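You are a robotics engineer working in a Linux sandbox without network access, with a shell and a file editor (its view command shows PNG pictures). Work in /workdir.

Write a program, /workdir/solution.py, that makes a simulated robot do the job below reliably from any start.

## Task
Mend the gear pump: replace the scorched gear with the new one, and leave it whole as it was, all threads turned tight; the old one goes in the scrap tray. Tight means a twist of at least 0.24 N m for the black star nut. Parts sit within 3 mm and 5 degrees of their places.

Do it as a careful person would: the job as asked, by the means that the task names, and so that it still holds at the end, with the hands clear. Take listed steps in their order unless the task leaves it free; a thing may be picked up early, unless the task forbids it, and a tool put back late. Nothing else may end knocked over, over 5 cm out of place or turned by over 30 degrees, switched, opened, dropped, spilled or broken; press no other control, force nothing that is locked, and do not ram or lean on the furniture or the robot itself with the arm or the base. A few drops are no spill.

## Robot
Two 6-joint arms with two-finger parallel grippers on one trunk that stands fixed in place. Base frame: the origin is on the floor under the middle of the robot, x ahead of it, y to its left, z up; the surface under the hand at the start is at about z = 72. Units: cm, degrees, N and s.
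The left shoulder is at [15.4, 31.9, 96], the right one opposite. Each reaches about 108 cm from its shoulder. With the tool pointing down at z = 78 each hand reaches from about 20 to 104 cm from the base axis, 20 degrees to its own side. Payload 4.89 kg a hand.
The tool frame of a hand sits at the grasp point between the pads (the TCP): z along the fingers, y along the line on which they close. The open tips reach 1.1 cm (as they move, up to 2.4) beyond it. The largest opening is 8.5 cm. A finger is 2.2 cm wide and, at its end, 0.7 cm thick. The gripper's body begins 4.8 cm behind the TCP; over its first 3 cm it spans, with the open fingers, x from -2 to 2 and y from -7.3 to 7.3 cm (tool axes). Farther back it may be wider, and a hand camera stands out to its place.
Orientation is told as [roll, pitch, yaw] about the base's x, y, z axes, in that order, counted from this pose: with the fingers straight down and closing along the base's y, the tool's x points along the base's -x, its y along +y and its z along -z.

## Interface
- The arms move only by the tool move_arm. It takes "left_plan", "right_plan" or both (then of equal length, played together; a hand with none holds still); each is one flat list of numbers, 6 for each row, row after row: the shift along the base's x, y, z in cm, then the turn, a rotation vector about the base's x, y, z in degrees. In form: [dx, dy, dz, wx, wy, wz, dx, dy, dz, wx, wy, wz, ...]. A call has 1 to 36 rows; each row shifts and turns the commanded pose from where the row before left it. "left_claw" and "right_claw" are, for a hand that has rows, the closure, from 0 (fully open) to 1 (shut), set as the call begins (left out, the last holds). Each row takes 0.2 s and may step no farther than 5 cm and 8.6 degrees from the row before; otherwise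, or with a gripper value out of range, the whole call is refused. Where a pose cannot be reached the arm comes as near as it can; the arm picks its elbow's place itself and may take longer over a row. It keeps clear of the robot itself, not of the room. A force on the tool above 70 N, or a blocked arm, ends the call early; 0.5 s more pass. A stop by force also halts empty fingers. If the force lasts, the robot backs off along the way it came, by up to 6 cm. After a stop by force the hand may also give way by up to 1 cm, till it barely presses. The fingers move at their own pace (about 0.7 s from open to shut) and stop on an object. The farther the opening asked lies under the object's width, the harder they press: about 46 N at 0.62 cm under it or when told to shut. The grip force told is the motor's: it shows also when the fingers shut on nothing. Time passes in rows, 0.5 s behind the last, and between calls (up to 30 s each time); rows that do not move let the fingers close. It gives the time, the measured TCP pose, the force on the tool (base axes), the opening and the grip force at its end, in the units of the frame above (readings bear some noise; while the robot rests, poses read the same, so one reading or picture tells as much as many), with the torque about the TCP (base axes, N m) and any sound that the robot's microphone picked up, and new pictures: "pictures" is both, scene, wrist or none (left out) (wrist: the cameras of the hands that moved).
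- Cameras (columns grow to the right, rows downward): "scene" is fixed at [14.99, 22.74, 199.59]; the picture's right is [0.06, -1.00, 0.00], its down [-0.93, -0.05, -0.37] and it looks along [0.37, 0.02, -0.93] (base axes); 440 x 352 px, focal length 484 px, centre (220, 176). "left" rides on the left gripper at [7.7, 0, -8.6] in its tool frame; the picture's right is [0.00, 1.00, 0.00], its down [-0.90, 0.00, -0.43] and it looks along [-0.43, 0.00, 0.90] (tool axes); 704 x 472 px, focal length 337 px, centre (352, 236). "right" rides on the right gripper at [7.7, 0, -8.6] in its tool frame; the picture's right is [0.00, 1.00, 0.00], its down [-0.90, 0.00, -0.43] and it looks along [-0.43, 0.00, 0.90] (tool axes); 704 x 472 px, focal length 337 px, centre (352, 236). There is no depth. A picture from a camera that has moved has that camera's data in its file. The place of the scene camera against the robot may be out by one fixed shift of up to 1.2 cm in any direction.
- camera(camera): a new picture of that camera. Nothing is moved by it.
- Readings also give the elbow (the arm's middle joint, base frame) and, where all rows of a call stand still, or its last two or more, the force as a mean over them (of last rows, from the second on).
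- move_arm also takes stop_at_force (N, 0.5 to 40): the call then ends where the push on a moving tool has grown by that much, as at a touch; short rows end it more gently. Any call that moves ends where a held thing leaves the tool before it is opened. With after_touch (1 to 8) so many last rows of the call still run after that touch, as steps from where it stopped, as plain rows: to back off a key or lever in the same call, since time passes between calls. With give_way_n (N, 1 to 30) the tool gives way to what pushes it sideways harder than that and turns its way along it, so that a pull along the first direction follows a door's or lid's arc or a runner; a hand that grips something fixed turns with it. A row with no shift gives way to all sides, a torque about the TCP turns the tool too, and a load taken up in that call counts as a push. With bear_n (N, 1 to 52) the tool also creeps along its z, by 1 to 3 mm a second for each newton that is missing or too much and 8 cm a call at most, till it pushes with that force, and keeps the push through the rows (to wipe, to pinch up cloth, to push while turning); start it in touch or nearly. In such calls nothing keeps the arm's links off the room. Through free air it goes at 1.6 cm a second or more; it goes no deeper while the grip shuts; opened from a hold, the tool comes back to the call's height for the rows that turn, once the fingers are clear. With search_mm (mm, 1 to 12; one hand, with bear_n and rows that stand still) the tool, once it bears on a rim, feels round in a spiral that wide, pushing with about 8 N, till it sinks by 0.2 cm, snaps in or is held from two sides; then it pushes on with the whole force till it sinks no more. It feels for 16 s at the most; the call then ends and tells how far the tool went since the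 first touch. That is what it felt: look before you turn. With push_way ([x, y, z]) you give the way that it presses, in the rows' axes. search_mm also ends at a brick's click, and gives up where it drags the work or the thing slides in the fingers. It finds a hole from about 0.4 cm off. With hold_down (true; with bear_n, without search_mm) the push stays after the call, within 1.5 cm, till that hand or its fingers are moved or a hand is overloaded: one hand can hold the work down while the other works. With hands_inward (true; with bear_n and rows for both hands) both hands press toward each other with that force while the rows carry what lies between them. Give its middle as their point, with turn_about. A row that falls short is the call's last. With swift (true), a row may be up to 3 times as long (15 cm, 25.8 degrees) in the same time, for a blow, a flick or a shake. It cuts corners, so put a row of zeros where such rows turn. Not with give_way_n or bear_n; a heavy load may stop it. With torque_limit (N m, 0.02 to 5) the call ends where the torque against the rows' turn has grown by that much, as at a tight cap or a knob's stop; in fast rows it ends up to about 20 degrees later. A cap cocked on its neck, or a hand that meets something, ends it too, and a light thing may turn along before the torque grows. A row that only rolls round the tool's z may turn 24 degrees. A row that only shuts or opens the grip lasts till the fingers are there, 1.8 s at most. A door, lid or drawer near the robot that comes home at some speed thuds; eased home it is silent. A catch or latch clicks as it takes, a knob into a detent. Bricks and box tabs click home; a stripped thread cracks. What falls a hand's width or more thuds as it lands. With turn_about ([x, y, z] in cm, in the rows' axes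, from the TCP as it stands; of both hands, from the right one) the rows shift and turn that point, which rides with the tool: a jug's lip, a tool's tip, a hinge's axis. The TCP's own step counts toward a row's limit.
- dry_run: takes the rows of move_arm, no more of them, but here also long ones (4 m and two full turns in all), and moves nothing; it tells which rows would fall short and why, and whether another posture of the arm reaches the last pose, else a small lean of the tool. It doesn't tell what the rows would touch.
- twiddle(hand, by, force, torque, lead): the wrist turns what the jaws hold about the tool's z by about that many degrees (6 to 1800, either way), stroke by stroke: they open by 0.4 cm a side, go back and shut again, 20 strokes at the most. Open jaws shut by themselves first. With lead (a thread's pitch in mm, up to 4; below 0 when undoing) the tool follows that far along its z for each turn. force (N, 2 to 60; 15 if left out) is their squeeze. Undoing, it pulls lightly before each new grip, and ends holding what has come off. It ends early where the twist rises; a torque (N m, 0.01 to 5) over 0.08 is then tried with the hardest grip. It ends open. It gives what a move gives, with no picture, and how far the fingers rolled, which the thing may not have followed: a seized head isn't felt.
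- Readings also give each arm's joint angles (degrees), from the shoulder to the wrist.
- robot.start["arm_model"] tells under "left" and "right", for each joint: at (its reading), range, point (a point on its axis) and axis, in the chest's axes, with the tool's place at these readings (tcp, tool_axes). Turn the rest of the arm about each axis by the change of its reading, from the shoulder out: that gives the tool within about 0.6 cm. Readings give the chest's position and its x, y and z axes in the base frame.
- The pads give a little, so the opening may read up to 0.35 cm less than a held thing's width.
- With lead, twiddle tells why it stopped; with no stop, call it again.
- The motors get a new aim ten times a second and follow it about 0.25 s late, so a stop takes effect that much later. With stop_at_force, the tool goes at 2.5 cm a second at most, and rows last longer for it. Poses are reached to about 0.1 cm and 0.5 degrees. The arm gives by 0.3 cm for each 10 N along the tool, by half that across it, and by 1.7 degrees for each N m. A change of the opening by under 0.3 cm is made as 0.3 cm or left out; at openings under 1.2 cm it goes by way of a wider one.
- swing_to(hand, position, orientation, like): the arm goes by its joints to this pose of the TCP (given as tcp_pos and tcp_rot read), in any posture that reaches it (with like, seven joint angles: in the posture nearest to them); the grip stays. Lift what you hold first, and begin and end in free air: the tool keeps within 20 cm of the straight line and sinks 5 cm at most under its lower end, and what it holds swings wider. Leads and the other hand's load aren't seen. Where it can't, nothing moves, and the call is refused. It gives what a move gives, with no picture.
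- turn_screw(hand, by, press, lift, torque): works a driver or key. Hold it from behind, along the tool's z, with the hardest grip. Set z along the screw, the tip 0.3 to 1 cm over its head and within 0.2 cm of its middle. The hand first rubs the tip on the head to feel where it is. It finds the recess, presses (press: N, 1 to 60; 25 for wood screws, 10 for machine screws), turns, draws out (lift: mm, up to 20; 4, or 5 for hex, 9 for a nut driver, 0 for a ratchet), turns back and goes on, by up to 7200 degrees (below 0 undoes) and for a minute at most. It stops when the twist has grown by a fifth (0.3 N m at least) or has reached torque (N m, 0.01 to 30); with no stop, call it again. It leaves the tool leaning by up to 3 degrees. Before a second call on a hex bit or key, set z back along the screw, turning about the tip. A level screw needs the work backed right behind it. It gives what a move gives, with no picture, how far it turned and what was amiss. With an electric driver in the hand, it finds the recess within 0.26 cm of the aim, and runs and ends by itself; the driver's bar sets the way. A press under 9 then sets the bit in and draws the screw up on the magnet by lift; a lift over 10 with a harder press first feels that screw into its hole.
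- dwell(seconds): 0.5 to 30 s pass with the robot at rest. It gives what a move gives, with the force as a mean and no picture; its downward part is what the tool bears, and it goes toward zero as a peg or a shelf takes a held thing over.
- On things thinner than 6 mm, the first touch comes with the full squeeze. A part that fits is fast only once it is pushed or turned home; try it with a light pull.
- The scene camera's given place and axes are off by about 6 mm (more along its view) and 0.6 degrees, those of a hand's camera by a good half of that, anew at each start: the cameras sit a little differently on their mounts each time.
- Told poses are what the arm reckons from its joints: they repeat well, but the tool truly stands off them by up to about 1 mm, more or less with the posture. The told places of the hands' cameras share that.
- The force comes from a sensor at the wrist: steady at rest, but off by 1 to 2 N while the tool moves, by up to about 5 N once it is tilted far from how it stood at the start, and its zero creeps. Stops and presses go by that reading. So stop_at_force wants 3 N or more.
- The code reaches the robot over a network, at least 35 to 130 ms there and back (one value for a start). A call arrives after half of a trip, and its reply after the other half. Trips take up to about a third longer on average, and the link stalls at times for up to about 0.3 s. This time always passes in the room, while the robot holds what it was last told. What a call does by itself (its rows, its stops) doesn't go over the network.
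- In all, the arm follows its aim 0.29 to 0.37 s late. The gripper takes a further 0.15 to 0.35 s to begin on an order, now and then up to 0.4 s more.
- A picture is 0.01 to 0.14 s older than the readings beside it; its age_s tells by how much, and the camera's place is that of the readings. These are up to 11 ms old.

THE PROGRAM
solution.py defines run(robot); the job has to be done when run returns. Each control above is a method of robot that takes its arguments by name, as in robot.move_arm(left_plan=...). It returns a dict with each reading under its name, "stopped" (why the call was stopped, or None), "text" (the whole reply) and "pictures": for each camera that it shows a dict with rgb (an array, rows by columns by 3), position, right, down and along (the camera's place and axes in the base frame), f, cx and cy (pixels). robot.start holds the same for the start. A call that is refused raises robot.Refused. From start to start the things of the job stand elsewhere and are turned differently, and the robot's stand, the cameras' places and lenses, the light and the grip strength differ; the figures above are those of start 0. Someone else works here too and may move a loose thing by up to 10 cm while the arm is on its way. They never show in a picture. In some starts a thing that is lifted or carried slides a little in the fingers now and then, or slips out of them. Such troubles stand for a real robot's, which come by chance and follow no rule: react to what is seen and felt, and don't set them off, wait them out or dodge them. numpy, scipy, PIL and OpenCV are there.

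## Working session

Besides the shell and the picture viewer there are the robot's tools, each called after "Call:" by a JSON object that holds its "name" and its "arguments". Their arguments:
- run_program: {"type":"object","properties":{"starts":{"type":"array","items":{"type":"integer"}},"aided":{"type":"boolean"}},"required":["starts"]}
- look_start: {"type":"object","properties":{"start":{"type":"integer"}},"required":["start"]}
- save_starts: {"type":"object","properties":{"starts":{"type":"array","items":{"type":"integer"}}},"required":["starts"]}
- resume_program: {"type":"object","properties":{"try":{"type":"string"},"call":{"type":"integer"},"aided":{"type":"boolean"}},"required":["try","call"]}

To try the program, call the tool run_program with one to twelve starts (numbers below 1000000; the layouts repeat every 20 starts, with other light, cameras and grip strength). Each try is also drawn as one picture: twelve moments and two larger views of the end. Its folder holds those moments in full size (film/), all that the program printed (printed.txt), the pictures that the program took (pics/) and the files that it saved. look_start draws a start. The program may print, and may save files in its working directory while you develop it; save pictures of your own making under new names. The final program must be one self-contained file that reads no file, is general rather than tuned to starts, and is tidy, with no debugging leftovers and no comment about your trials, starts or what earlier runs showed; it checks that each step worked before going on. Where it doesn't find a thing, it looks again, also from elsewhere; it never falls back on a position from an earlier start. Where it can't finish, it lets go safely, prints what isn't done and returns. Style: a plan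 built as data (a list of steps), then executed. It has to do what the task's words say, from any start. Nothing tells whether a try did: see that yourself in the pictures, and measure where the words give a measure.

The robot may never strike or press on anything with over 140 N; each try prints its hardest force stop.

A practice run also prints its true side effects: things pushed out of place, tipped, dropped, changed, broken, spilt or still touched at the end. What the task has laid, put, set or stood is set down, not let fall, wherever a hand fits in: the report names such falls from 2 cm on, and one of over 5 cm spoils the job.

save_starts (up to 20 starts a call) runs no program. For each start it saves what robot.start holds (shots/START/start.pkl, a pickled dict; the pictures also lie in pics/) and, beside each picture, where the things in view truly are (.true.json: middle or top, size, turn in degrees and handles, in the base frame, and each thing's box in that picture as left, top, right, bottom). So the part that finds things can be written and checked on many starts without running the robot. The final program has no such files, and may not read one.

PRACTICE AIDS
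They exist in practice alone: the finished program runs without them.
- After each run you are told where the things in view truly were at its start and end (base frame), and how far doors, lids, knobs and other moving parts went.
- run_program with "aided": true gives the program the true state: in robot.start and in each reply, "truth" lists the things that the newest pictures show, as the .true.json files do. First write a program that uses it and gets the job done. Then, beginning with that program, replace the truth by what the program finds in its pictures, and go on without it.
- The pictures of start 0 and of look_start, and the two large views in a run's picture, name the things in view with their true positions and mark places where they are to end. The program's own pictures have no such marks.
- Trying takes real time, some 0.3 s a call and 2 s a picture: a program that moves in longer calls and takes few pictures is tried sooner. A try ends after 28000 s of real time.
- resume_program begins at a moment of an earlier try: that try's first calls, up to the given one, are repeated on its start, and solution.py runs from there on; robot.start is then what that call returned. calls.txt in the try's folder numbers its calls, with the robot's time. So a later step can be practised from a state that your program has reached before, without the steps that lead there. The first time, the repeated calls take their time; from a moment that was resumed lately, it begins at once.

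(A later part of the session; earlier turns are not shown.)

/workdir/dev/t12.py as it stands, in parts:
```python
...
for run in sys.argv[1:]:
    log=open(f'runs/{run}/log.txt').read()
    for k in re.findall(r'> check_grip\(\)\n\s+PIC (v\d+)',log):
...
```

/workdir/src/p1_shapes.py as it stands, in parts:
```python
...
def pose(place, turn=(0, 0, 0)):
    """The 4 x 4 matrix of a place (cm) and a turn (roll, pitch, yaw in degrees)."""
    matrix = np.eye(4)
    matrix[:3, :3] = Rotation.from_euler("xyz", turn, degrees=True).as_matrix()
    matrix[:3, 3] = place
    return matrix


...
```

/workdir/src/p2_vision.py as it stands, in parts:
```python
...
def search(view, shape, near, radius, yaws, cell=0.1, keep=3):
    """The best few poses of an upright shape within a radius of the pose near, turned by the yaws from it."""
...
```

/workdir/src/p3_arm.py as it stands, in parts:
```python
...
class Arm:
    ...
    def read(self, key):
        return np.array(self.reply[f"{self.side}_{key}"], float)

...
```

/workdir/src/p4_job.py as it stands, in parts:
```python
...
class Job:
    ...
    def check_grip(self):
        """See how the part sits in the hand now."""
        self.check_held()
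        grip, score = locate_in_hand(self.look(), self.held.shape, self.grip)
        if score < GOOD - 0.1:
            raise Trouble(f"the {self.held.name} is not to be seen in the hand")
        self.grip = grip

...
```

Call:
{"name": "run_program", "arguments": {"starts": [20,22,23,24,25,26,27,28], "aided": true}}

```text
start 20: the program ran to its end; ended at 825 s after 475 calls; force stops 0; side effects: none; picture: runs/019_start20/film.png
truly, at the start (base frame, cm): new gear middle [57.6, 8.5, 75.5], turned -61.0 degrees; bronze wear plate middle [59.5, 25.0, 78.6], turned -90.0 degrees; gear pump cover middle [59.5, 25.0, 80.3], turned -90.0 degrees; black star nut middle [59.5, 29.7, 82.3], turned -90.0 degrees; black star nut middle [59.5, 20.3, 82.3], turned -90.0 degrees; scrap top [70.0, 47.0, 72.4], turned -90.0 degrees; wooden gear holder middle [57.6, 8.5, 72.9], turned -61.0 degrees; thin blue hose middle [59.2, -17.7, 72.4]; thin blue hose middle [48.5, -17.7, 72.4]; thin blue hose middle [69.9, -17.7, 72.4]; scrap tray middle [70.0, 47.0, 73.5], turned -90.0 degrees
truly, at the end (base frame, cm): bronze wear plate middle [59.5, 25.1, 78.6], turned -90.0 degrees; gear pump cover middle [59.4, 25.0, 80.3], turned -90.0 degrees; black star nut middle [59.5, 29.7, 82.3], turned -20.0 degrees; black star nut middle [59.5, 20.3, 82.3], turned -18.0 degrees; scorched gear middle [69.8, 47.3, 74.9], turned -55.0 degrees; scrap top [70.0, 47.0, 72.4], turned -90.0 degrees; wooden gear holder middle [57.5, 8.5, 72.9], turned -61.0 degrees; scrap tray middle [70.0, 47.0, 73.5], turned -90.0 degrees; gear pump leaflet middle [88.9, 20.3, 85.3], turned -96.0 degrees; blue hose coupler middle [46.2, -28.2, 72.8], turned -127.0 degrees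; blue hose coupler middle [50.8, -28.2, 72.8], turned -146.0 degrees; blue hose coupler middle [56.9, -28.2, 72.8], turned -127.0 degrees
The pump is mended.

start 22: the program ran to its end; ended at 782 s after 462 calls; force stops 0; side effects: none; picture: runs/019_start22/film.png
truly, at the start (base frame, cm): new gear middle [56.9, -0.4, 75.5], turned -121.0 degrees; bronze wear plate middle [54.5, 20.0, 78.6], turned -90.0 degrees; gear pump cover middle [54.5, 20.0, 80.3], turned -90.0 degrees; black star nut middle [54.5, 24.7, 82.3], turned -90.0 degrees; black star nut middle [54.5, 15.3, 82.3], turned -90.0 degrees; scrap top [65.0, 42.0, 72.4], turned -90.0 degrees; scrap tray middle [65.0, 42.0, 73.5], turned -90.0 degrees; wooden gear holder middle [56.9, -0.4, 72.9], turned -121.0 degrees
truly, at the end (base frame, cm): bronze wear plate middle [54.5, 20.0, 78.6], turned -90.0 degrees; gear pump cover middle [54.5, 20.0, 80.3], turned -90.0 degrees; black star nut middle [54.5, 24.7, 82.3], turned -21.0 degrees; black star nut middle [54.5, 15.3, 82.3], turned -22.0 degrees; scorched gear middle [64.9, 42.2, 74.9], turned -90.0 degrees; scrap top [65.0, 42.0, 72.4], turned -90.0 degrees; wooden gear holder middle [56.9, -0.4, 72.9], turned -121.0 degrees; scrap tray middle [65.0, 42.0, 73.5], turned -90.0 degrees; gear pump leaflet middle [85.4, 25.8, 85.3], turned -91.0 degrees; blue hose coupler middle [41.2, -33.2, 72.8], turned -127.0 degrees; blue hose coupler middle [45.8, -33.2, 72.8], turned -146.0 degrees; blue hose coupler middle [51.9, -33.2, 72.8], turned -127.0 degrees; blue hose coupler middle [56.5, -33.2, 72.8], turned -146.0 degrees; thin blue hose middle [43.5, -22.7, 72.4]
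The pump is mended.

start 23: the program ran to its end; ended at 880 s after 488 calls; force stops 0; side effects: none; picture: runs/019_start23/film.png
truly, at the start (base frame, cm): new gear middle [67.4, 2.1, 75.5], turned -90.0 degrees; bronze wear plate middle [59.5, 25.0, 78.6], turned -90.0 degrees; gear pump cover middle [59.5, 25.0, 80.3], turned -90.0 degrees; black star nut middle [59.5, 29.7, 82.3], turned -90.0 degrees; black star nut middle [59.5, 20.3, 82.3], turned -90.0 degrees; scrap top [70.0, 47.0, 72.4], turned -90.0 degrees; wooden gear holder middle [67.4, 2.1, 72.9], turned -90.0 degrees; thin blue hose middle [59.2, -17.7, 72.4]; thin blue hose middle [48.5, -17.7, 72.4]; thin blue hose middle [69.9, -17.7, 72.4]; scrap tray middle [70.0, 47.0, 73.5], turned -90.0 degrees
truly, at the end (base frame, cm): bronze wear plate middle [59.5, 25.0, 78.6], turned -90.0 degrees; gear pump cover middle [59.5, 25.0, 80.3], turned -90.0 degrees; black star nut middle [59.5, 29.7, 82.3], turned -21.0 degrees; black star nut middle [59.5, 20.3, 82.3], turned -19.0 degrees; scorched gear middle [70.1, 47.3, 74.9], turned -55.0 degrees; scrap top [70.0, 47.0, 72.4], turned -90.0 degrees; wooden gear holder middle [67.4, 2.1, 72.9], turned -90.0 degrees; gear pump leaflet middle [87.9, 22.2, 85.3], turned -92.0 degrees; scrap tray middle [70.0, 47.0, 73.5], turned -90.0 degrees; blue hose coupler middle [46.2, -28.2, 72.8], turned -127.0 degrees; blue hose coupler middle [50.8, -28.2, 72.8], turned -146.0 degrees; blue hose coupler middle [56.9, -28.2, 72.8], turned -127.0 degrees
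Trouble with the step to fit the wear plate: a move was stopped (stopped in row 5 (left hand): the held thing left the tool; the commanded pose is now the measured one).
The pump is mended.

start 24: the program ran to its end; ended at 787 s after 482 calls; force stops 0; side effects: none; picture: runs/019_start24/film.png
truly, at the start (base frame, cm): new gear middle [38.9, 0.8, 75.5], turned -91.0 degrees; bronze wear plate middle [39.5, 15.0, 78.6], turned -90.0 degrees; gear pump cover middle [39.5, 15.0, 80.3], turned -90.0 degrees; black star nut middle [39.5, 19.7, 82.3], turned -90.0 degrees; black star nut middle [39.5, 10.3, 82.3], turned -90.0 degrees; scrap top [50.0, 37.0, 72.4], turned -90.0 degrees; scrap tray middle [50.0, 37.0, 73.5], turned -90.0 degrees; gear pump leaflet middle [69.2, 11.6, 85.3], turned -96.0 degrees; wooden gear holder middle [38.9, 0.8, 72.9], turned -91.0 degrees
truly, at the end (base frame, cm): bronze wear plate middle [39.5, 15.0, 78.6], turned -90.0 degrees; gear pump cover middle [39.5, 15.0, 80.3], turned -90.0 degrees; black star nut middle [39.5, 19.7, 82.3], turned -21.0 degrees; black star nut middle [39.5, 10.3, 82.3], turned -22.0 degrees; scorched gear middle [49.9, 37.4, 74.9], turned -54.0 degrees; scrap top [50.0, 37.0, 72.4], turned -90.0 degrees; wooden gear holder middle [38.9, 0.8, 72.9], turned -91.0 degrees; scrap tray middle [50.0, 37.0, 73.5], turned -90.0 degrees; gear pump leaflet middle [69.2, 11.6, 85.3], turned -96.0 degrees; blue hose coupler middle [41.5, -38.2, 72.8], turned -146.0 degrees; blue hose coupler middle [36.9, -38.2, 72.8], turned -127.0 degrees; blue hose coupler middle [47.6, -38.2, 72.8], turned -127.0 degrees; blue hose coupler middle [30.8, -38.2, 72.8], turned -146.0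 degrees; blue hose coupler middle [52.2, -38.2, 72.8], turned -146.0 degrees; blue hose coupler middle [26.2, -38.2, 72.8], turned -127.0 degrees; thin blue hose middle [39.2, -27.7, 72.4]
Trouble with the step to take off the cover: a pose is out of reach.
The pump is mended.

start 25: the program ran to its end; ended at 801 s after 472 calls; force stops 0; side effects: none; picture: runs/019_start25/film.png
truly, at the start (base frame, cm): new gear middle [47.4, 4.4, 75.5], turned -62.0 degrees; bronze wear plate middle [49.5, 25.0, 78.6], turned -90.0 degrees; gear pump cover middle [49.5, 25.0, 80.3], turned -90.0 degrees; black star nut middle [49.5, 29.7, 82.3], turned -90.0 degrees; black star nut middle [49.5, 20.3, 82.3], turned -90.0 degrees; scrap top [60.0, 47.0, 72.4], turned -90.0 degrees; wooden gear holder middle [47.4, 4.4, 72.9], turned -62.0 degrees; scrap tray middle [60.0, 47.0, 73.5], turned -90.0 degrees; thin blue hose middle [59.9, -17.7, 72.4]; thin blue hose middle [49.2, -17.7, 72.4]; gear pump leaflet middle [80.9, 31.6, 85.3], turned -91.0 degrees; thin blue hose middle [38.5, -17.7, 72.4]
truly, at the end (base frame, cm): bronze wear plate middle [49.5, 25.0, 78.6], turned -90.0 degrees; gear pump cover middle [49.5, 25.0, 80.3], turned -90.0 degrees; black star nut middle [49.5, 29.7, 82.3], turned -20.0 degrees; black star nut middle [49.5, 20.3, 82.3], turned -21.0 degrees; scorched gear middle [59.8, 46.9, 74.9], turned -54.0 degrees; scrap top [60.0, 47.0, 72.4], turned -90.0 degrees; wooden gear holder middle [47.4, 4.4, 72.9], turned -62.0 degrees; scrap tray middle [60.0, 47.0, 73.5], turned -90.0 degrees; gear pump leaflet middle [80.9, 31.6, 85.3], turned -91.0 degrees; blue hose coupler middle [40.8, -28.2, 72.8], turned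 -146.0 degrees; blue hose coupler middle [36.2, -28.2, 72.8], turned -127.0 degrees; blue hose coupler middle [46.9, -28.2, 72.8], turned -127.0 degrees; blue hose coupler middle [51.5, -28.2, 72.8], turned -146.0 degrees
The pump is mended.

start 26: the program ran to its end; ended at 920 s after 530 calls; force stops 0; side effects: none; picture: runs/019_start26/film.png
truly, at the start (base frame, cm): new gear middle [50.8, 6.9, 75.5], turned -80.0 degrees; bronze wear plate middle [44.5, 25.0, 78.6], turned -90.0 degrees; gear pump cover middle [44.5, 25.0, 80.3], turned -90.0 degrees; black star nut middle [44.5, 29.7, 82.3], turned -90.0 degrees; black star nut middle [44.5, 20.3, 82.3], turned -90.0 degrees; scrap top [55.0, 47.0, 72.4], turned -90.0 degrees; wooden gear holder middle [50.8, 6.9, 72.9], turned -80.0 degrees; scrap tray middle [55.0, 47.0, 73.5], turned -90.0 degrees; gear pump leaflet middle [73.0, 17.1, 85.3], turned -88.0 degrees; thin blue hose middle [44.2, -17.7, 72.4]; thin blue hose middle [54.9, -17.7, 72.4]; thin blue hose middle [33.5, -17.7, 72.4]; blue hose coupler middle [46.5, -28.2, 72.8], turned -146.0 degrees; blue hose coupler middle [41.9, -28.2, 72.8], turned -127.0 degrees; blue hose coupler middle [52.6, -28.2, 72.8], turned -127.0 degrees; blue hose coupler middle [57.2, -28.2, 72.8], turned -146.0 degrees
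truly, at the end (base frame, cm): bronze wear plate middle [44.5, 25.0, 78.6], turned -90.0 degrees; gear pump cover middle [44.5, 25.0, 80.3], turned -90.0 degrees; black star nut middle [44.5, 29.7, 82.3], turned -127.0 degrees; black star nut middle [44.5, 20.3, 82.3], turned -143.0 degrees; scorched gear middle [55.1, 47.4, 74.9], turned -90.0 degrees; scrap top [55.0, 47.0, 72.4], turned -90.0 degrees; wooden gear holder middle [50.8, 6.9, 72.9], turned -80.0 degrees; scrap tray middle [55.0, 47.0, 73.5], turned -90.0 degrees; gear pump leaflet middle [73.0, 17.1, 85.3], turned -88.0 degrees; blue hose coupler middle [41.9, -28.2, 72.8], turned -127.0 degrees; blue hose coupler middle [35.8, -28.2, 72.8], turned -146.0 degrees; blue hose coupler middle [46.5, -28.2, 72.8], turned -146.0 degrees; blue hose coupler middle [31.2, -28.2, 72.8], turned -127.0 degrees; blue hose coupler middle [52.6, -28.2, 72.8], turned -127.0 degrees
Trouble with the step to take off the second nut: a pose is out of reach.
The pump is mended.

start 27: the program ran to its end; ended at 341 s after 193 calls; force stops 0; side effects: gp cover is still touched; picture: runs/019_start27/film.png
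truly, at the start (base frame, cm): new gear middle [54.6, 10.9, 75.5], turned -78.0 degrees; bronze wear plate middle [44.5, 25.0, 78.6], turned -90.0 degrees; gear pump cover middle [44.5, 25.0, 80.3], turned -90.0 degrees; black star nut middle [44.5, 29.7, 82.3], turned -90.0 degrees; black star nut middle [44.5, 20.3, 82.3], turned -90.0 degrees; scrap top [55.0, 47.0, 72.4], turned -90.0 degrees; scrap tray middle [55.0, 47.0, 73.5], turned -90.0 degrees; wooden gear holder middle [54.6, 10.9, 72.9], turned -78.0 degrees; gear pump leaflet middle [72.9, 29.3, 85.3], turned -93.0 degrees; thin blue hose middle [44.2, -17.7, 72.4]; thin blue hose middle [54.9, -17.7, 72.4]
truly, at the end (base frame, cm): steel drive gear middle [44.5, 26.6, 78.3], turned -90.0 degrees; new gear middle [54.6, 10.9, 75.5], turned -78.0 degrees; bronze wear plate middle [44.5, 25.0, 78.6], turned -90.0 degrees; gear pump cover middle [36.5, 42.9, 87.3], turned -90.0 degrees; black star nut middle [34.4, 12.9, 73.0], turned -175.0 degrees; black star nut middle [44.5, 8.9, 73.0], turned -160.0 degrees; scorched gear middle [44.5, 23.4, 78.3], turned -72.0 degrees; scrap tray middle [55.0, 47.0, 73.5], turned -90.0 degrees; gear pump leaflet middle [72.9, 29.3, 85.3], turned -93.0 degrees; wooden gear holder middle [54.6, 10.9, 72.9], turned -78.0 degrees; blue hose coupler middle [41.9, -28.2, 72.8], turned -127.0 degrees; blue hose coupler middle [35.8, -28.2, 72.8], turned -146.0 degrees; blue hose coupler middle [46.5, -28.2, 72.8], turned -146.0 degrees; blue hose coupler middle [31.2, -28.2, 72.8], turned -127.0 degrees; blue hose coupler middle [52.6, -28.2, 72.8], turned -127.0 degrees
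Trouble with the step to take off the cover: the cover did not come to rest where it should.
Trouble with the step to take off the cover: the cover is not to be seen in the hand.
Trouble with the step to take off the cover: the cover is not to be seen in the hand.
Trouble with the step to take off the cover: the cover is not to be seen in the hand.
Not done: take off the cover; take off the wear plate; inspect the gears; put the scorched gear in the scrap tray; inspect the empty pocket; fit the new gear; fit the wear plate; fit the cover; screw on the second nut; screw on the first nut; tighten the second nut; tighten the first nut; withdraw and check the pump.

start 28: the program ran to its end; ended at 546 s after 322 calls; force stops 1, the hardest at 70 N; side effects: gp plate on the floor; picture: runs/019_start28/film.png
truly, at the start (base frame, cm): new gear middle [55.4, -10.1, 75.5], turned -114.0 degrees; bronze wear plate middle [54.5, 15.0, 78.6], turned -90.0 degrees; gear pump cover middle [54.5, 15.0, 80.3], turned -90.0 degrees; black star nut middle [54.5, 19.7, 82.3], turned -90.0 degrees; black star nut middle [54.5, 10.3, 82.3], turned -90.0 degrees; scrap top [65.0, 37.0, 72.4], turned -90.0 degrees; wooden gear holder middle [55.4, -10.1, 72.9], turned -114.0 degrees; scrap tray middle [65.0, 37.0, 73.5], turned -90.0 degrees; gear pump leaflet middle [85.1, 11.1, 85.3], turned -80.0 degrees; thin blue hose middle [54.2, -27.7, 72.4]
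truly, at the end (base frame, cm): steel drive gear middle [54.5, 16.7, 78.3], turned -90.0 degrees; new gear middle [54.5, 13.4, 78.3], turned -107.0 degrees; bronze wear plate middle [15.8, 53.8, 0.4], turned 19.0 degrees; gear pump cover middle [42.5, 3.1, 73.3], turned -90.0 degrees; black star nut middle [64.5, 3.0, 73.0], turned -160.0 degrees; wooden gear holder middle [55.4, -10.1, 72.9], turned -114.0 degrees; gear pump leaflet middle [85.1, 11.1, 85.3], turned -80.0 degrees; blue hose coupler middle [41.2, -38.2, 72.8], turned -127.0 degrees; blue hose coupler middle [45.8, -38.2, 72.8], turned -146.0 degrees; blue hose coupler middle [51.9, -38.2, 72.8], turned -127.0 degrees; thin blue hose middle [43.5, -27.7, 72.4]; blue hose coupler middle [56.5, -38.2, 72.8], turned -146.0 degrees; thin blue hose middle [54.2, -27.7, 72.4]
Trouble with the step to fit the wear plate: a move was stopped (stopped in row 6 (left hand): the held thing left the tool; the commanded pose is now the measured one).
Trouble with the step to fit the wear plate: the wear plate is not to be seen.
Trouble with the step to fit the wear plate: the wear plate is not to be seen.
Trouble with the step to fit the wear plate: a pose is out of reach.
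Not done: fit the wear plate; fit the cover; screw on the second nut; screw on the first nut; tighten the second nut; tighten the first nut; withdraw and check the pump.
```

```bash
cd /workdir; cat > dev/tr.py <<'E'
import sys,re,glob
# usage: tr.py glob before after
B,A=int(sys.argv[2]),int(sys.argv[3])
for d in sorted(glob.glob('/workdir/runs/'+sys.argv[1])):
    L=open(d+'/log.txt').read().split('\n'); show=set()
    for i,l in enumerate(L):
        if ('!!' in l and '!!' not in L[i-1]) or 'MOVED' in l: show|=set(range(max(0,i-B),min(len(L),i+A+1)))
    if show: print('=====',d)
    for i in sorted(show):
        l=L[i]; l=re.sub(r'; the commanded pose.*','',l); l=re.sub(r'\(left hand\): ','',l); l=re.sub(r' +',' ',l); l=l.replace('the force on the tool changed by as much as was asked','force')
        print(l[:230])
        if i+1 not in show: print('...')
E
python dev/tr.py '019_start2[346]' 3 4; python dev/tr.py '019_start28' 4 3 | head -70
```

```text
===== /workdir/runs/019_start23
 #260 t479 stop_a=20 p[45.4 28.94 78.63] r[ 0. 0. -90.5] F[ 0.5 -0.3 -5. ] Tz-0.03 g5.8/44.4 HELD [-0.06 -0. -1.63] yaw -90.0 tilt 0
 > insert( -90.00)
 #261 t481 p[45.36 28.96 86.06] r[ 0.2 0.1 -90.5] F[ 0.5 0.5 -0.4] Tz-0.02 g2.39/1.7 HELD [ -0.02 0.29 -13.66] yaw -92.0 tilt 0 stopped in row 5 the held thing left the tool
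 !! insert Trouble('a move was stopped (stopped in row 5 the held thing left the tool
 !! put_on Trouble('a move was stopped (stopped in row 5 the held thing left the tool
 > recover()
 #262 t482 p[45.36 28.95 86.05] r[ 0.2 0.1 -90.5] F[ 0.5 0.4 -0.3] Tz-0.01 g0.0/36.2 HELD [ -0.03 0.29 -13.65] yaw -92.0 tilt 0
 #263 t484 left_c=0.13 p[45.37 28.95 86.05] r[ 0.2 0.1 -90.5] F[ 0.2 0.4 -0.3] Tz-0.02 g7.49/0.1 HELD [ -0.03 0.28 -13.65] yaw -92.0 tilt 0
...
===== /workdir/runs/019_start24
 #168 t295 p[39.38 14.88 86.9 ] r[ 0.2 -0.1 -90.3] F[ 0. 0.3 -4.1] Tz-0.02 g5.21/41.7 HELD [-0.12 0.02 -1.2 ] yaw -90.0 tilt 0
 #169 t297 p[27.36 26.82 86.83] r[ 0.1 0. -90.3] F[ 0.1 0. -3.7] Tz-0.01 g5.21/41.4 HELD [-0.08 0.04 -1.23] yaw -90.0 tilt 0
 #170 t298 p[27.45 26.83 80.27] r[ 0.1 -0.1 -90.3] F[-0.2 0.4 -3.3] Tz0.0 g5.21/41.8 HELD [-0.07 0.05 -1.17] yaw -90.0 tilt 0 left hand out of reach, approached as far as the arm can: row 4 (row 4: the arm would meet the robot's b
 !! set_down Trouble('a pose is out of reach')
 !! take_off Trouble('a pose is out of reach')
 > recover()
 #171 t300 p[27.45 26.84 80.27] r[ 0.1 -0.1 -90.3] F[-0.4 0.5 -3.4] Tz0.0 g5.21/41.7 HELD [-0.06 0.05 -1.17] yaw -90.0 tilt 0
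 #172 t302 p[27.34 26.85 89.84] r[ 0.1 -0.1 -90.3] F[ 0. -0.1 -3.7] Tz-0.01 g5.21/41.6 HELD [-0.05 0.06 -1.14] yaw -90.0 tilt 0
...
===== /workdir/runs/019_start26
 #149 t279 p[44.4 20.09 87.68] r[-0.2 -0.1 0. ] F[ 0.1 0.3 -0.8] Tz0.01 g3.28/39.0 HELD [-0. 0.02 -2.18] yaw -162.0 tilt 1
 #150 t282 p[28.46 36.75 87.64] r[-0.1 0.1 0. ] F[ 0.1 0.1 -0.7] Tz0.0 g3.28/39.6 HELD [ 0.04 0.05 -2.24] yaw -162.0 tilt 0
 #151 t283 p[28.44 36.78 84.46] r[-0.1 0. 0. ] F[0. 0.7 0. ] Tz0.01 g3.28/40.2 HELD [-0.04 0.02 -2.26] yaw -162.0 tilt 0 left hand out of reach, approached as far as the arm can: row 2 (row 2: the arm would meet the robot's body; 
 !! set_down Trouble('a pose is out of reach')
 !! take_off Trouble('a pose is out of reach')
 > recover()
 #152 t284 p[28.43 36.77 84.47] r[-0.1 0. 0. ] F[-0.1 0.5 0. ] Tz0.01 g3.28/39.8 HELD [-0.03 0.03 -2.27] yaw -162.0 tilt 0
 #153 t286 p[28.42 36.76 89.88] r[-0.1 0. 0. ] F[-0.1 0.1 -0.8] Tz-0.02 g3.28/39.4 HELD [-0.02 0.04 -2.28] yaw -162.0 tilt 0
...
===== /workdir/runs/019_start28
 #255 t428 stop_a=20 p[40.49 19.01 78.7 ] r[ -0.2 0.1 -90. ] F[ 0.8 -1.1 -5.4] Tz-0.01 g5.8/40.7 HELD [ 0.01 0.02 -1.7 ] yaw -90.0 tilt 0
 > insert( -89.61)
 #256 t430 p[40.44 19.01 86.35] r[ -0.2 0.1 -90. ] F[ 1.4 -1.7 -5.6] Tz-0.02 g5.8/40.5 HELD [ 0.01 -0.03 -1.65] yaw -90.0 tilt 0
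 #257 t432 p[54.42 15.06 86.37] r[ -0.1 -0.1 -89.8] F[ 0.5 -0.9 -0.6] Tz-0.01 g0.36/1.8 HELD [ -7.29 -30.65 -81.21] yaw 11.0 tilt 53 heard: thud stopped in row 6 the held thing left the tool
 !! insert Trouble('a move was stopped (stopped in row 6 the held thing left the tool
 !! put_on Trouble('a move was stopped (stopped in row 6 the held thing left the tool
 > recover()
 #258 t434 p[54.4 15.07 86.38] r[ -0.1 -0.1 -89.8] F[ 0.6 -1.1 -0.7] Tz-0.01 g0.0/29.7 HELD [-39.01 -38.31 -85.98] yaw 19.0 tilt 0
...
 = locate( PLATE <[54.85 23.36 71.96] [0. 0. 0.]> 4.50) -> (<[56.42 19.24 71.96] [ 0. 0. 90.5]>, 0.33) 
 = locate( PLATE <[63.85 5.36 71.96] [0. 0. 0.]> 4.50) -> (<[68.39 1.65 71.96] [ 0. 0. -22.8]>, 0.20) 
 = locate( PLATE <[63.85 14.36 71.96] [0. 0. 0.]> 4.50) -> (<[62.19 16.94 71.96] [ 0. 0. 90.4]>, 0.17) 
 = locate( PLATE <[63.85 23.36 71.96] [0. 0. 0.]> 4.50) -> (<[62.16 24.39 71.96] [ 0. 0. 90.]>, 0.17) 
 !! find Trouble('the wear plate is not to be seen')
 !! put_on Trouble('the wear plate is not to be seen')
 > recover()
 #289 t488 p[59.64 14.34 93.94] r[ 0.1 22.1 0.1] F[-0.4 -1.1 -1. ] Tz-0.07 g8.53/0.1 
...
 = locate( PLATE <[54.59 25.57 71.96] [0. 0. 0.]> 4.50) -> (<[53.55 25.97 71.96] [ 0. 0. -3.3]>, 0.12) 
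 = locate( PLATE <[63.59 7.57 71.96] [0. 0. 0.]> 4.50) -> (<[64.75 2.96 71.96] [ 0. 0. -25.7]>, 0.19) 
 = locate( PLATE <[63.59 16.57 71.96] [0. 0. 0.]> 4.50) -> (<[67.34 20.64 71.96] [0. 0. 9.8]>, 0.11) 
 = locate( PLATE <[63.59 25.57 71.96] [0. 0. 0.]> 4.50) -> (<[65.9 29.92 71.96] [ 0. 0. -0.2]>, 0.19) 
 !! find Trouble('the wear plate is not to be seen')
 !! put_on Trouble('the wear plate is not to be seen')
 > recover()
 #315 t535 p[59.13 16.52 93.97] r[ 0. 22.1 0. ] F[ 0.6 -1. -1.4] Tz-0.07 g8.53/0.1 
...
 PIC v061 #319
 = locate( PLATE <[54.59 15.75 71.96] [ 0. 0. -89.6]> 2.00 15) -> (<[52.77 16.86 71.96] [ 0. 0. -89.5]>, 0.55) 
 > pick( wear plate)
 #320 t543 p[53.3 16.3 78.85] r[ 4. -1.5 -90.5] F[ 17.3 -14.8 31.9] Tz-0.44 g7.96/20.0 
 !! pick Trouble('a pose is out of reach')
 !! put_on Trouble('a pose is out of reach')
 > recover()
 #321 t545 p[53.27 16.34 78.84] r[ 4. -1.4 -90.4] F[ 16.5 -13.5 32.1] Tz-0.41 g7.96/20.1 
...
```

```bash
cd /workdir && python dev/tr.py '019_start27' 22 3 | grep -v "= locate( COVER" | head -60
```

```text
===== /workdir/runs/019_start27
 #159 t284 p[44.53 8.94 86.92] r[-0.3 0. -0.4] F[ 0.4 -0.5 -0.1] Tz-0.04 g4.63/0.1 
 #160 t288 left_c=0.13 p[44.45 24.93 87.51] r[ 0.1 0.1 -90.1] F[ 0.4 -1.4 0. ] Tz-0.01 g7.44/0.0 
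 #161 t288 left_c=0.13 p[44.44 24.91 87.53] r[ 0.2 0.2 -90.1] F[ 0.4 -1.1 0.2] Tz-0.01 g7.44/0.1 
 PIC v024 #162
 > pick( cover)
 #163 t290 p[44.44 24.9 84.57] r[ 0.1 0.2 -90.1] F[ 0.6 -0.8 -0.2] Tz-0.01 g7.44/0.1 
 #164 t293 stop_a=6 p[44.43 24.88 81.52] r[ 0.2 0.2 -90.1] F[0. 0.1 0.3] Tz0.0 g7.44/0.0 
 PIC v025 #165
 #166 t295 left_c=1.00 p[44.42 24.88 81.53] r[ 0.1 0.1 -90.1] F[ 0.2 -0.4 0.3] Tz-0.03 g5.21/35.3 HELD [-0.12 0.08 -1.23] yaw -90.0 tilt 0
 > lift()
 #167 t298 stop_a=20 p[44.43 24.91 85.21] r[ -0.1 0.2 -90.1] F[-0.1 -1. -3.8] Tz-0.04 g5.21/35.8 HELD [-0.09 -0.03 -1.21] yaw -90.0 tilt 0
 > set_down( <[36.45 43.02 71.9 ] [ 0. 0. -89.9]>)
 #168 t299 p[44.45 24.92 86.85] r[ 0. 0.2 -90.1] F[ 0.9 -0.9 -3.8] Tz-0.03 g5.21/35.8 HELD [-0.08 0.05 -1.25] yaw -90.0 tilt 0
 #169 t301 p[36.44 42.77 86.83] r[ -0.1 0.2 -90.1] F[ 0. -1. -4.2] Tz-0.03 g5.21/35.9 HELD [-0.13 0.06 -1.23] yaw -90.0 tilt 0
 #170 t303 p[36.47 42.79 78.58] r[ 0. 0.2 -90.1] F[-0.2 -0.4 -3.5] Tz-0.01 g5.21/35.7 HELD [-0.11 0.03 -1.18] yaw -90.0 tilt 0
 > check_grip()
 PIC v026 #171
 = locate_in_hand( COVER <[-0.12 0. -2.62] [0. 0. 0.]>) -> (<[-0.07 -0.02 -2.66] [-0.1 -0.3 0.1]>, 0.82) 
 #172 t304 p[36.46 42.79 78.59] r[ 0. 0.1 -90.1] F[-0.5 -0.3 -3.2] Tz-0.01 g5.21/35.8 HELD [-0.11 0.04 -1.19] yaw -90.0 tilt 0
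 #173 t306 stop_a=5 p[36.49 42.87 75.98] r[ -0.1 0.1 -90.1] F[ 0.4 -0.9 -0.1] Tz-0.03 g5.24/0.0 HELD [-0.13 0.01 -2.68] yaw -90.0 tilt 0 stopped in row 7 force
 !! set_down Trouble('the cover did not come to rest where it should')
 !! take_off Trouble('the cover did not come to rest where it should')
 > recover()
 #174 t307 p[36.49 42.86 76. ] r[ -0.1 0.1 -90.1] F[ 0.6 -1.2 0. ] Tz-0.01 g5.21/36.1 HELD [-0.14 0.01 -2.7 ] yaw -90.0 tilt 0
...
 > take_off( cover)
 > free_spot( cover)
 = free_spot -> <[36.45 43.02 71.9 ] [ 0. 0. -89.9]> 
 > set_down( <[36.45 43.02 71.9 ] [ 0. 0. -89.9]>)
 #178 t312 p[36.46 42.86 78.6 ] r[ 0. 0.2 -90.1] F[ 0.3 -1.1 -2.9] Tz0.0 g5.21/36.1 HELD [-0.13 0.04 -2.7 ] yaw -90.0 tilt 0
 > check_grip()
 PIC v027 #179
 = locate_in_hand( COVER <[-0.07 -0.02 -2.66] [-0.1 -0.3 0.1]>) -> (<[-0.75 0.12 -3.57] [-0. -0.2 0.1]>, 0.40) [4.2s]
 !! check_grip Trouble('the cover is not to be seen in the hand')
 !! set_down Trouble('the cover is not to be seen in the hand')
 !! take_off Trouble('the cover is not to be seen in the hand')
 > recover()
...
 > take_off( cover)
 > free_spot( cover)
 = free_spot -> <[36.45 43.02 71.9 ] [ 0. 0. -89.9]> 
 > set_down( <[36.45 43.02 71.9 ] [ 0. 0. -89.9]>)
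 #184 t322 p[36.51 42.85 78.57] r[ 0. 0.2 -90.1] F[ 0. -1.2 -3. ] Tz-0.02 g5.21/35.9 HELD [-0.14 -0.01 -2.67] yaw -90.0 tilt 0
 > check_grip()
 PIC v028 #185
 = locate_in_hand( COVER <[-0.07 -0.02 -2.66] [-0.1 -0.3 0.1]>) -> (<[-0.77 0.13 -3.55] [-0.1 -0.2 0.1]>, 0.40) [4.0s]
 !! check_grip Trouble('the cover is not to be seen in the hand')
 !! set_down Trouble('the cover is not to be seen in the hand')
 !! take_off Trouble('the cover is not to be seen in the hand')
 > recover()
...
 > take_off( cover)
 > free_spot( cover)
 = free_spot -> <[36.45 43.02 71.9 ] [ 0. 0. -89.9]> 
 > set_down( <[36.45 43.02 71.9 ] [ 0. 0. -89.9]>)
 #190 t333 p[36.47 42.82 78.61] r[ 0. 0.2 -90.1] F[ 0.5 -0.8 -2.8] Tz-0.01 g5.21/35.4 HELD [-0.07 0.03 -2.71] yaw -90.0 tilt 0
 > check_grip()
 PIC v029 #191
 = locate_in_hand( COVER <[-0.07 -0.02 -2.66] [-0.1 -0.3 0.1]>) -> (<[-0.77 0.1 -3.59] [-0. -0.4 0.2]>, 0.40) [3.9s]
```

```bash
cd /workdir && cat > dev/slides.py <<'E'
import sys,re,glob,numpy as np
for d in sorted(sum([glob.glob('/workdir/runs/'+a) for a in sys.argv[1:]],[])):
    prev=None; step=''
    for l in open(d+'/log.txt'):
        if l.startswith(' > ') and 'recover' not in l: step=l.strip()[2:]
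        m=re.search(r'#(\d+) t(\d+).* g([\d.]+)/([\d.]+) HELD \[(.*?)\] yaw (\S+) tilt (\d+)',l)
        if not m:
            if re.match(r'\s*#\d+',l) and 'HELD' not in l: prev=None
            continue
        if 'left_c=' in l: prev=None
        h=np.array([float(x) for x in m[5].split()]); f=float(m[4])
        if prev is not None and prev[1]>20 and (np.abs(h-prev[0]).max()>.25 or f<20): print(d[-11:],step,'#',m[1],'t',m[2],'gap',m[3],'F',f,prev[0],'->',h,'tilt',m[7],'LEFT' if 'left the' in l else '')
        prev=(h,f)
E
python dev/slides.py '01[5789]_*'; grep -n " t30[0-9] " runs/018_start27/log.txt | cut -c1-170; grep -c "check_grip()" runs/019*/log.txt; grep -h "insert(" -A12 runs/019*/log.txt | grep -c "check_grip"; grep -h "locate_in_hand" runs/019*/log.txt | cut -c1-150 | grep -v "COVER\|PLATE"
```

```text
017_start27 take_off( cover) # 184 t 306 gap 4.15 F 0.1 [-0.02 -0.03 -1.16] -> [ -1.68   1.92 -13.41] tilt 0 LEFT
018_start21 take_off( second nut) # 146 t 267 gap 3.2 F 34.9 [-0.04 -0.15 -2.  ] -> [ 0.12  0.11 -1.96] tilt 0 
018_start21 put_on( cover) # 297 t 479 gap 4.12 F 1.0 [-0.06  0.12 -1.2 ] -> [ 0.04  0.2  -5.8 ] tilt 0 LEFT
019_start23 put_on( wear plate) # 261 t 481 gap 2.39 F 1.7 [-0.06 -0.   -1.63] -> [ -0.02   0.29 -13.66] tilt 0 LEFT
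019_start23 put_on( cover) # 298 t 544 gap 5.2 F 44.8 [ 0.05  0.04 -1.21] -> [-0.07  0.06 -1.84] tilt 0 
019_start27 take_off( cover) # 173 t 306 gap 5.24 F 0.0 [-0.11  0.04 -1.19] -> [-0.13  0.01 -2.68] tilt 0 
019_start28 put_on( wear plate) # 257 t 432 gap 0.36 F 1.8 [ 0.01 -0.03 -1.65] -> [ -7.29 -30.65 -81.21] tilt 53 LEFT
298:   #177 t301 stop_a=20 p[44.39 25.03 85.21] r[  0.   -0.1 -90. ] F[ 0.4 -0.8 -4.1] Tz-0.05 g5.21/35.9 HELD [ 0.03  0.01 -1.21] yaw -90.0 tilt 0
302:   #180 t302  p[44.43 25.03 86.82] r[  0.   -0.1 -90. ] F[-0.1 -0.6 -4. ] Tz-0.02 g5.21/36.2 HELD [ 0.03 -0.03 -1.22] yaw -90.0 tilt 0
303:   #181 t305  p[36.42 43.09 86.87] r[  0.   -0.1 -90. ] F[ 0.2 -0.8 -3.9] Tz-0.02 g5.21/35.9 HELD [ 0.09 -0.02 -1.27] yaw -90.0 tilt 0
304:   #182 t306  p[36.44 43.08 78.57] r[  0.   -0.1 -90. ] F[ 0.1 -0.3 -3. ] Tz0.03 g5.21/35.8 HELD [ 0.08 -0.04 -1.17] yaw -90.0 tilt 0
308:   #184 t307  p[36.43 43.09 78.58] r[  0.   -0.1 -90. ] F[ 0.5 -0.7 -3. ] Tz0.03 g5.21/35.9 HELD [ 0.09 -0.03 -1.18] yaw -90.0 tilt 0
309:   #185 t309 stop_a=5 p[36.45 43.11 75.38] r[  0.   -0.1 -90. ] F[ 0.2 -0.2 -3. ] Tz0.0 g5.21/35.8 HELD [ 0.01  0.05 -1.18] yaw -90.0 tilt 0
runs/019_start20/log.txt:10
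runs/019_start22/log.txt:10
runs/019_start23/log.txt:10
runs/019_start24/log.txt:10
runs/019_start25/log.txt:10
runs/019_start26/log.txt:16
runs/019_start27/log.txt:6
runs/019_start28/log.txt:6
31
    = locate_in_hand( NUT <[ 0.    0.   -3.19] [0. 0. 0.]>) -> (<[-0.01  0.   -3.42] [ 0.2  0.3 21.4]>, 0.74) 
    = locate_in_hand( NUT <[ 0.    0.   -3.23] [0. 0. 0.]>) -> (<[-0.02  0.04 -3.49] [  0.    0.1 -20.7]>, 0.75) 
    = locate_in_hand( GEAR <[-0.13  0.   -5.28] [  0.   0. -18.]>) -> (<[-0.12 -0.01 -5.28] [  0.   -0.  -19.3]>, 0.54) [4.0s]
    = locate_in_hand( GEAR <[-0.17  0.   -5.15] [  0.    0.  101.3]>) -> (<[-0.17  0.02 -5.15] [ -0.    0.  101.4]>, 0.53) [4.4s]
    = locate_in_hand( NUT <[ 0.01  0.   -3.17] [  0.    0.  -21.2]>) -> (<[ 0.06  0.02 -3.17] [ -0.    0.  -19.9]>, 0.60) [3.2s]
    = locate_in_hand( NUT <[ 0.03  0.   -3.19] [ 0.   0.  21.3]>) -> (<[ 0.07  0.01 -3.19] [ 0.   0.  19.5]>, 0.59) [3.0s]
    = locate_in_hand( NUT <[ 0.    0.   -3.32] [0. 0. 0.]>) -> (<[-0.14 -0.02 -3.52] [ 0.3  0.4 26.8]>, 0.73) 
    = locate_in_hand( NUT <[ 0.   0.  -3.2] [0. 0. 0.]>) -> (<[-0.07 -0.04 -3.44] [  0.1   0.2 -15.2]>, 0.79) 
    = locate_in_hand( GEAR <[-0.08  0.   -5.15] [  0.   0. -18.]>) -> (<[-0.07  0.01 -5.15] [  0.   -0.  -17.8]>, 0.57) [4.1s]
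    = locate_in_hand( GEAR <[ 0.02  0.   -5.19] [ 0.   0.  77.5]>) -> (<[ 0.03  0.01 -5.19] [-0.  -0.  77.8]>, 0.57) [4.2s]
    = locate_in_hand( NUT <[ 0.02  0.   -3.16] [  0.    0.  -15.7]>) -> (<[-0.07  0.06 -3.16] [ -0.    0.  -14.6]>, 0.70) [3.0s]
    = locate_in_hand( NUT <[-0.05  0.   -3.28] [ 0.   0.  26.7]>) -> (<[-0.07  0.04 -3.28] [ 0.  0. 26.]>, 0.70) [3.0s]
    = locate_in_hand( NUT <[ 0.    0.   -3.25] [0. 0. 0.]>) -> (<[-0.1  -0.03 -3.49] [ 0.1 -0.  21.9]>, 0.79) 
    = locate_in_hand( NUT <[ 0.    0.   -3.23] [0. 0. 0.]>) -> (<[-0.09 -0.   -3.46] [ -0.    0.3 -20. ]>, 0.73) 
    = locate_in_hand( GEAR <[-0.03  0.   -5.2 ] [  0.   0. -18.]>) -> (<[-0.03 -0.06 -5.2 ] [  0.   -0.  -17.8]>, 0.57) [4.3s]
    = locate_in_hand( GEAR <[ 0.02  0.   -5.2 ] [ 0.   0.  71.7]>) -> (<[ 0.02 -0.04 -5.2 ] [-0.  -0.  71.8]>, 0.57) [4.4s]
    = locate_in_hand( NUT <[ 0.    0.   -3.17] [  0.   0. -20.]>) -> (<[ 0.03  0.02 -3.17] [ -0.    0.  -19.9]>, 0.62) [3.3s]
    = locate_in_hand( NUT <[-0.    0.   -3.31] [ 0.   0.  21.3]>) -> (<[ 0.14  0.03 -3.31] [ 0.   0.  20.1]>, 0.67) [3.0s]
    = locate_in_hand( NUT <[ 0.    0.   -3.27] [0. 0. 0.]>) -> (<[ 0.1  -0.02 -3.49] [  0.2  -0.2 -16.4]>, 0.72) 
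    = locate_in_hand( NUT <[ 0.   0.  -3.2] [0. 0. 0.]>) -> (<[ 0.03 -0.   -3.46] [ 0.1  0.3 -4.8]>, 0.78) 
    = locate_in_hand( GEAR <[ 0.09  0.   -5.17] [  0.    0.  -17.9]>) -> (<[ 0.09 -0.01 -5.17] [  0.   -0.  -18.3]>, 0.59) [3.9s]
    = locate_in_hand( GEAR <[ 0.09  0.   -5.23] [  0.    0.  107.2]>) -> (<[ 0.09 -0.   -5.23] [ -0.    0.  102.4]>, 0.57) [4.4s]
    = locate_in_hand( NUT <[-0.04  0.   -3.26] [ 0.   0.  -4.7]>) -> (<[-0.06 -0.02 -3.26] [ 0.   0.  -5.9]>, 0.70) [3.4s]
    = locate_in_hand( NUT <[ 0.05  0.   -3.13] [  0.    0.  -16.3]>) -> (<[ 0.   -0.02 -3.13] [ -0.    0.  -13.6]>, 0.68) [2.9s]
    = locate_in_hand( NUT <[ 0.    0.   -3.27] [0. 0. 0.]>) -> (<[-0.07  0.04 -3.54] [ 0.2  0.1 21.2]>, 0.75) 
    = locate_in_hand( NUT <[ 0.    0.   -3.28] [0. 0. 0.]>) -> (<[-0.03  0.02 -3.41] [ -0.1   0.2 -18.8]>, 0.76) 
    = locate_in_hand( GEAR <[-0.08  0.   -5.19] [  0.   0. -18.]>) -> (<[-0.02  0.02 -5.19] [  0.   -0.  -18.1]>, 0.57) [4.0s]
    = locate_in_hand( GEAR <[-0.06  0.   -5.22] [  0.    0.  135.6]>) -> (<[-0.03 -0.01 -5.22] [ -0.    0.  135.8]>, 0.57) [4.1s]
    = locate_in_hand( NUT <[-0.04  0.   -3.23] [  0.    0.  -19.1]>) -> (<[ 0.05  0.02 -3.23] [  0.   -0.  -19.1]>, 0.68) [3.1s]
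    = locate_in_hand( NUT <[-0.05  0.   -3.26] [ 0.   0.  21.3]>) -> (<[ 0.01  0.03 -3.26] [-0.  -0.  19.9]>, 0.71) [3.0s]
    = locate_in_hand( NUT <[ 0.    0.   -3.16] [0. 0. 0.]>) -> (<[ 0.1  -0.03 -3.46] [ 0.1  0.  19.7]>, 0.74) 
    = locate_in_hand( NUT <[ 0.    0.   -3.22] [0. 0. 0.]>) -> (<[ 0.09 -0.   -3.56] [  0.2  -0.5 -20. ]>, 0.61) [3.0s]
    = locate_in_hand( GEAR <[ 0.01  0.   -5.25] [ 0.   0.  17.9]>) -> (<[-0.01  0.02 -5.26] [-0.  -0.  17.8]>, 0.49) [4.0s]
    = locate_in_hand( GEAR <[ 0.18  0.   -5.13] [ 0.   0.  81.8]>) -> (<[ 0.31  0.02 -5.28] [-0.2 -0.  82.2]>, 0.57) [4.4s]
    = locate_in_hand( GEAR <[ 0.31  0.02 -5.28] [-0.2 -0.  82.2]>) -> (<[ 0.32  0.02 -5.28] [-0.2 -0.  81.9]>, 0.55) [4.2s]
    = locate_in_hand( GEAR <[ 0.32  0.02 -5.28] [-0.2 -0.  81.9]>) -> (<[ 0.29  0.03 -5.28] [-0.2 -0.  81.7]>, 0.56) [4.3s]
    = locate_in_hand( GEAR <[ 0.29  0.03 -5.28] [-0.2 -0.  81.7]>) -> (<[ 0.35  0.01 -5.28] [-0.3 -0.  82.3]>, 0.58) [4.5s]
    = locate_in_hand( GEAR <[ 0.35  0.01 -5.28] [-0.3 -0.  82.3]>) -> (<[ 0.33  0.01 -5.28] [-0.3 -0.  81.7]>, 0.56) [4.4s]
    = locate_in_hand( GEAR <[ 0.33  0.01 -5.28] [-0.3 -0.  81.7]>) -> (<[ 0.35  0.01 -5.28] [-0.3 -0.  82. ]>, 0.56) [4.2s]
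    = locate_in_hand( GEAR <[ 0.35  0.01 -5.28] [-0.3 -0.  82. ]>) -> (<[ 0.33  0.01 -5.28] [-0.3 -0.  82. ]>, 0.57) [4.4s]
    = locate_in_hand( NUT <[-0.01  0.   -3.17] [  0.    0.  -20.4]>) -> (<[ 0.04  0.   -3.34] [ -0.3   0.5 -20. ]>, 0.58) [3.1s]
    = locate_in_hand( NUT <[-0.01  0.   -3.09] [ 0.   0.  19.4]>) -> (<[ 0.1   0.01 -3.25] [-0.1  0.1 19.1]>, 0.62) [3.1s]
    = locate_in_hand( NUT <[ 0.    0.   -3.28] [0. 0. 0.]>) -> (<[-0.04 -0.02 -3.49] [ 0.2 -0.1 17.6]>, 0.82) 
    = locate_in_hand( NUT <[ 0.    0.   -3.25] [0. 0. 0.]>) -> (<[-0.16 -0.   -3.42] [  0.2   0.  -17.6]>, 0.75) 
    = locate_in_hand( NUT <[ 0.    0.   -3.18] [0. 0. 0.]>) -> (<[-0.01  0.04 -3.45] [ -0.1   0.5 -18.1]>, 0.74) 
    = locate_in_hand( NUT <[ 0.    0.   -3.16] [0. 0. 0.]>) -> (<[-0.02  0.03 -3.48] [  0.1   0.1 -10.1]>, 0.73) 
    = locate_in_hand( GEAR <[ 0.02  0.   -5.16] [ 0.  0. 18.]>) -> (<[ 0.05  0.02 -5.16] [-0.  -0.  17.7]>, 0.57) [4.2s]
    = locate_in_hand( GEAR <[ 0.04  0.   -5.19] [ 0.   0.  83.7]>) -> (<[ 0.01  0.02 -5.19] [-0.  -0.  83.1]>, 0.52) [4.0s]
```

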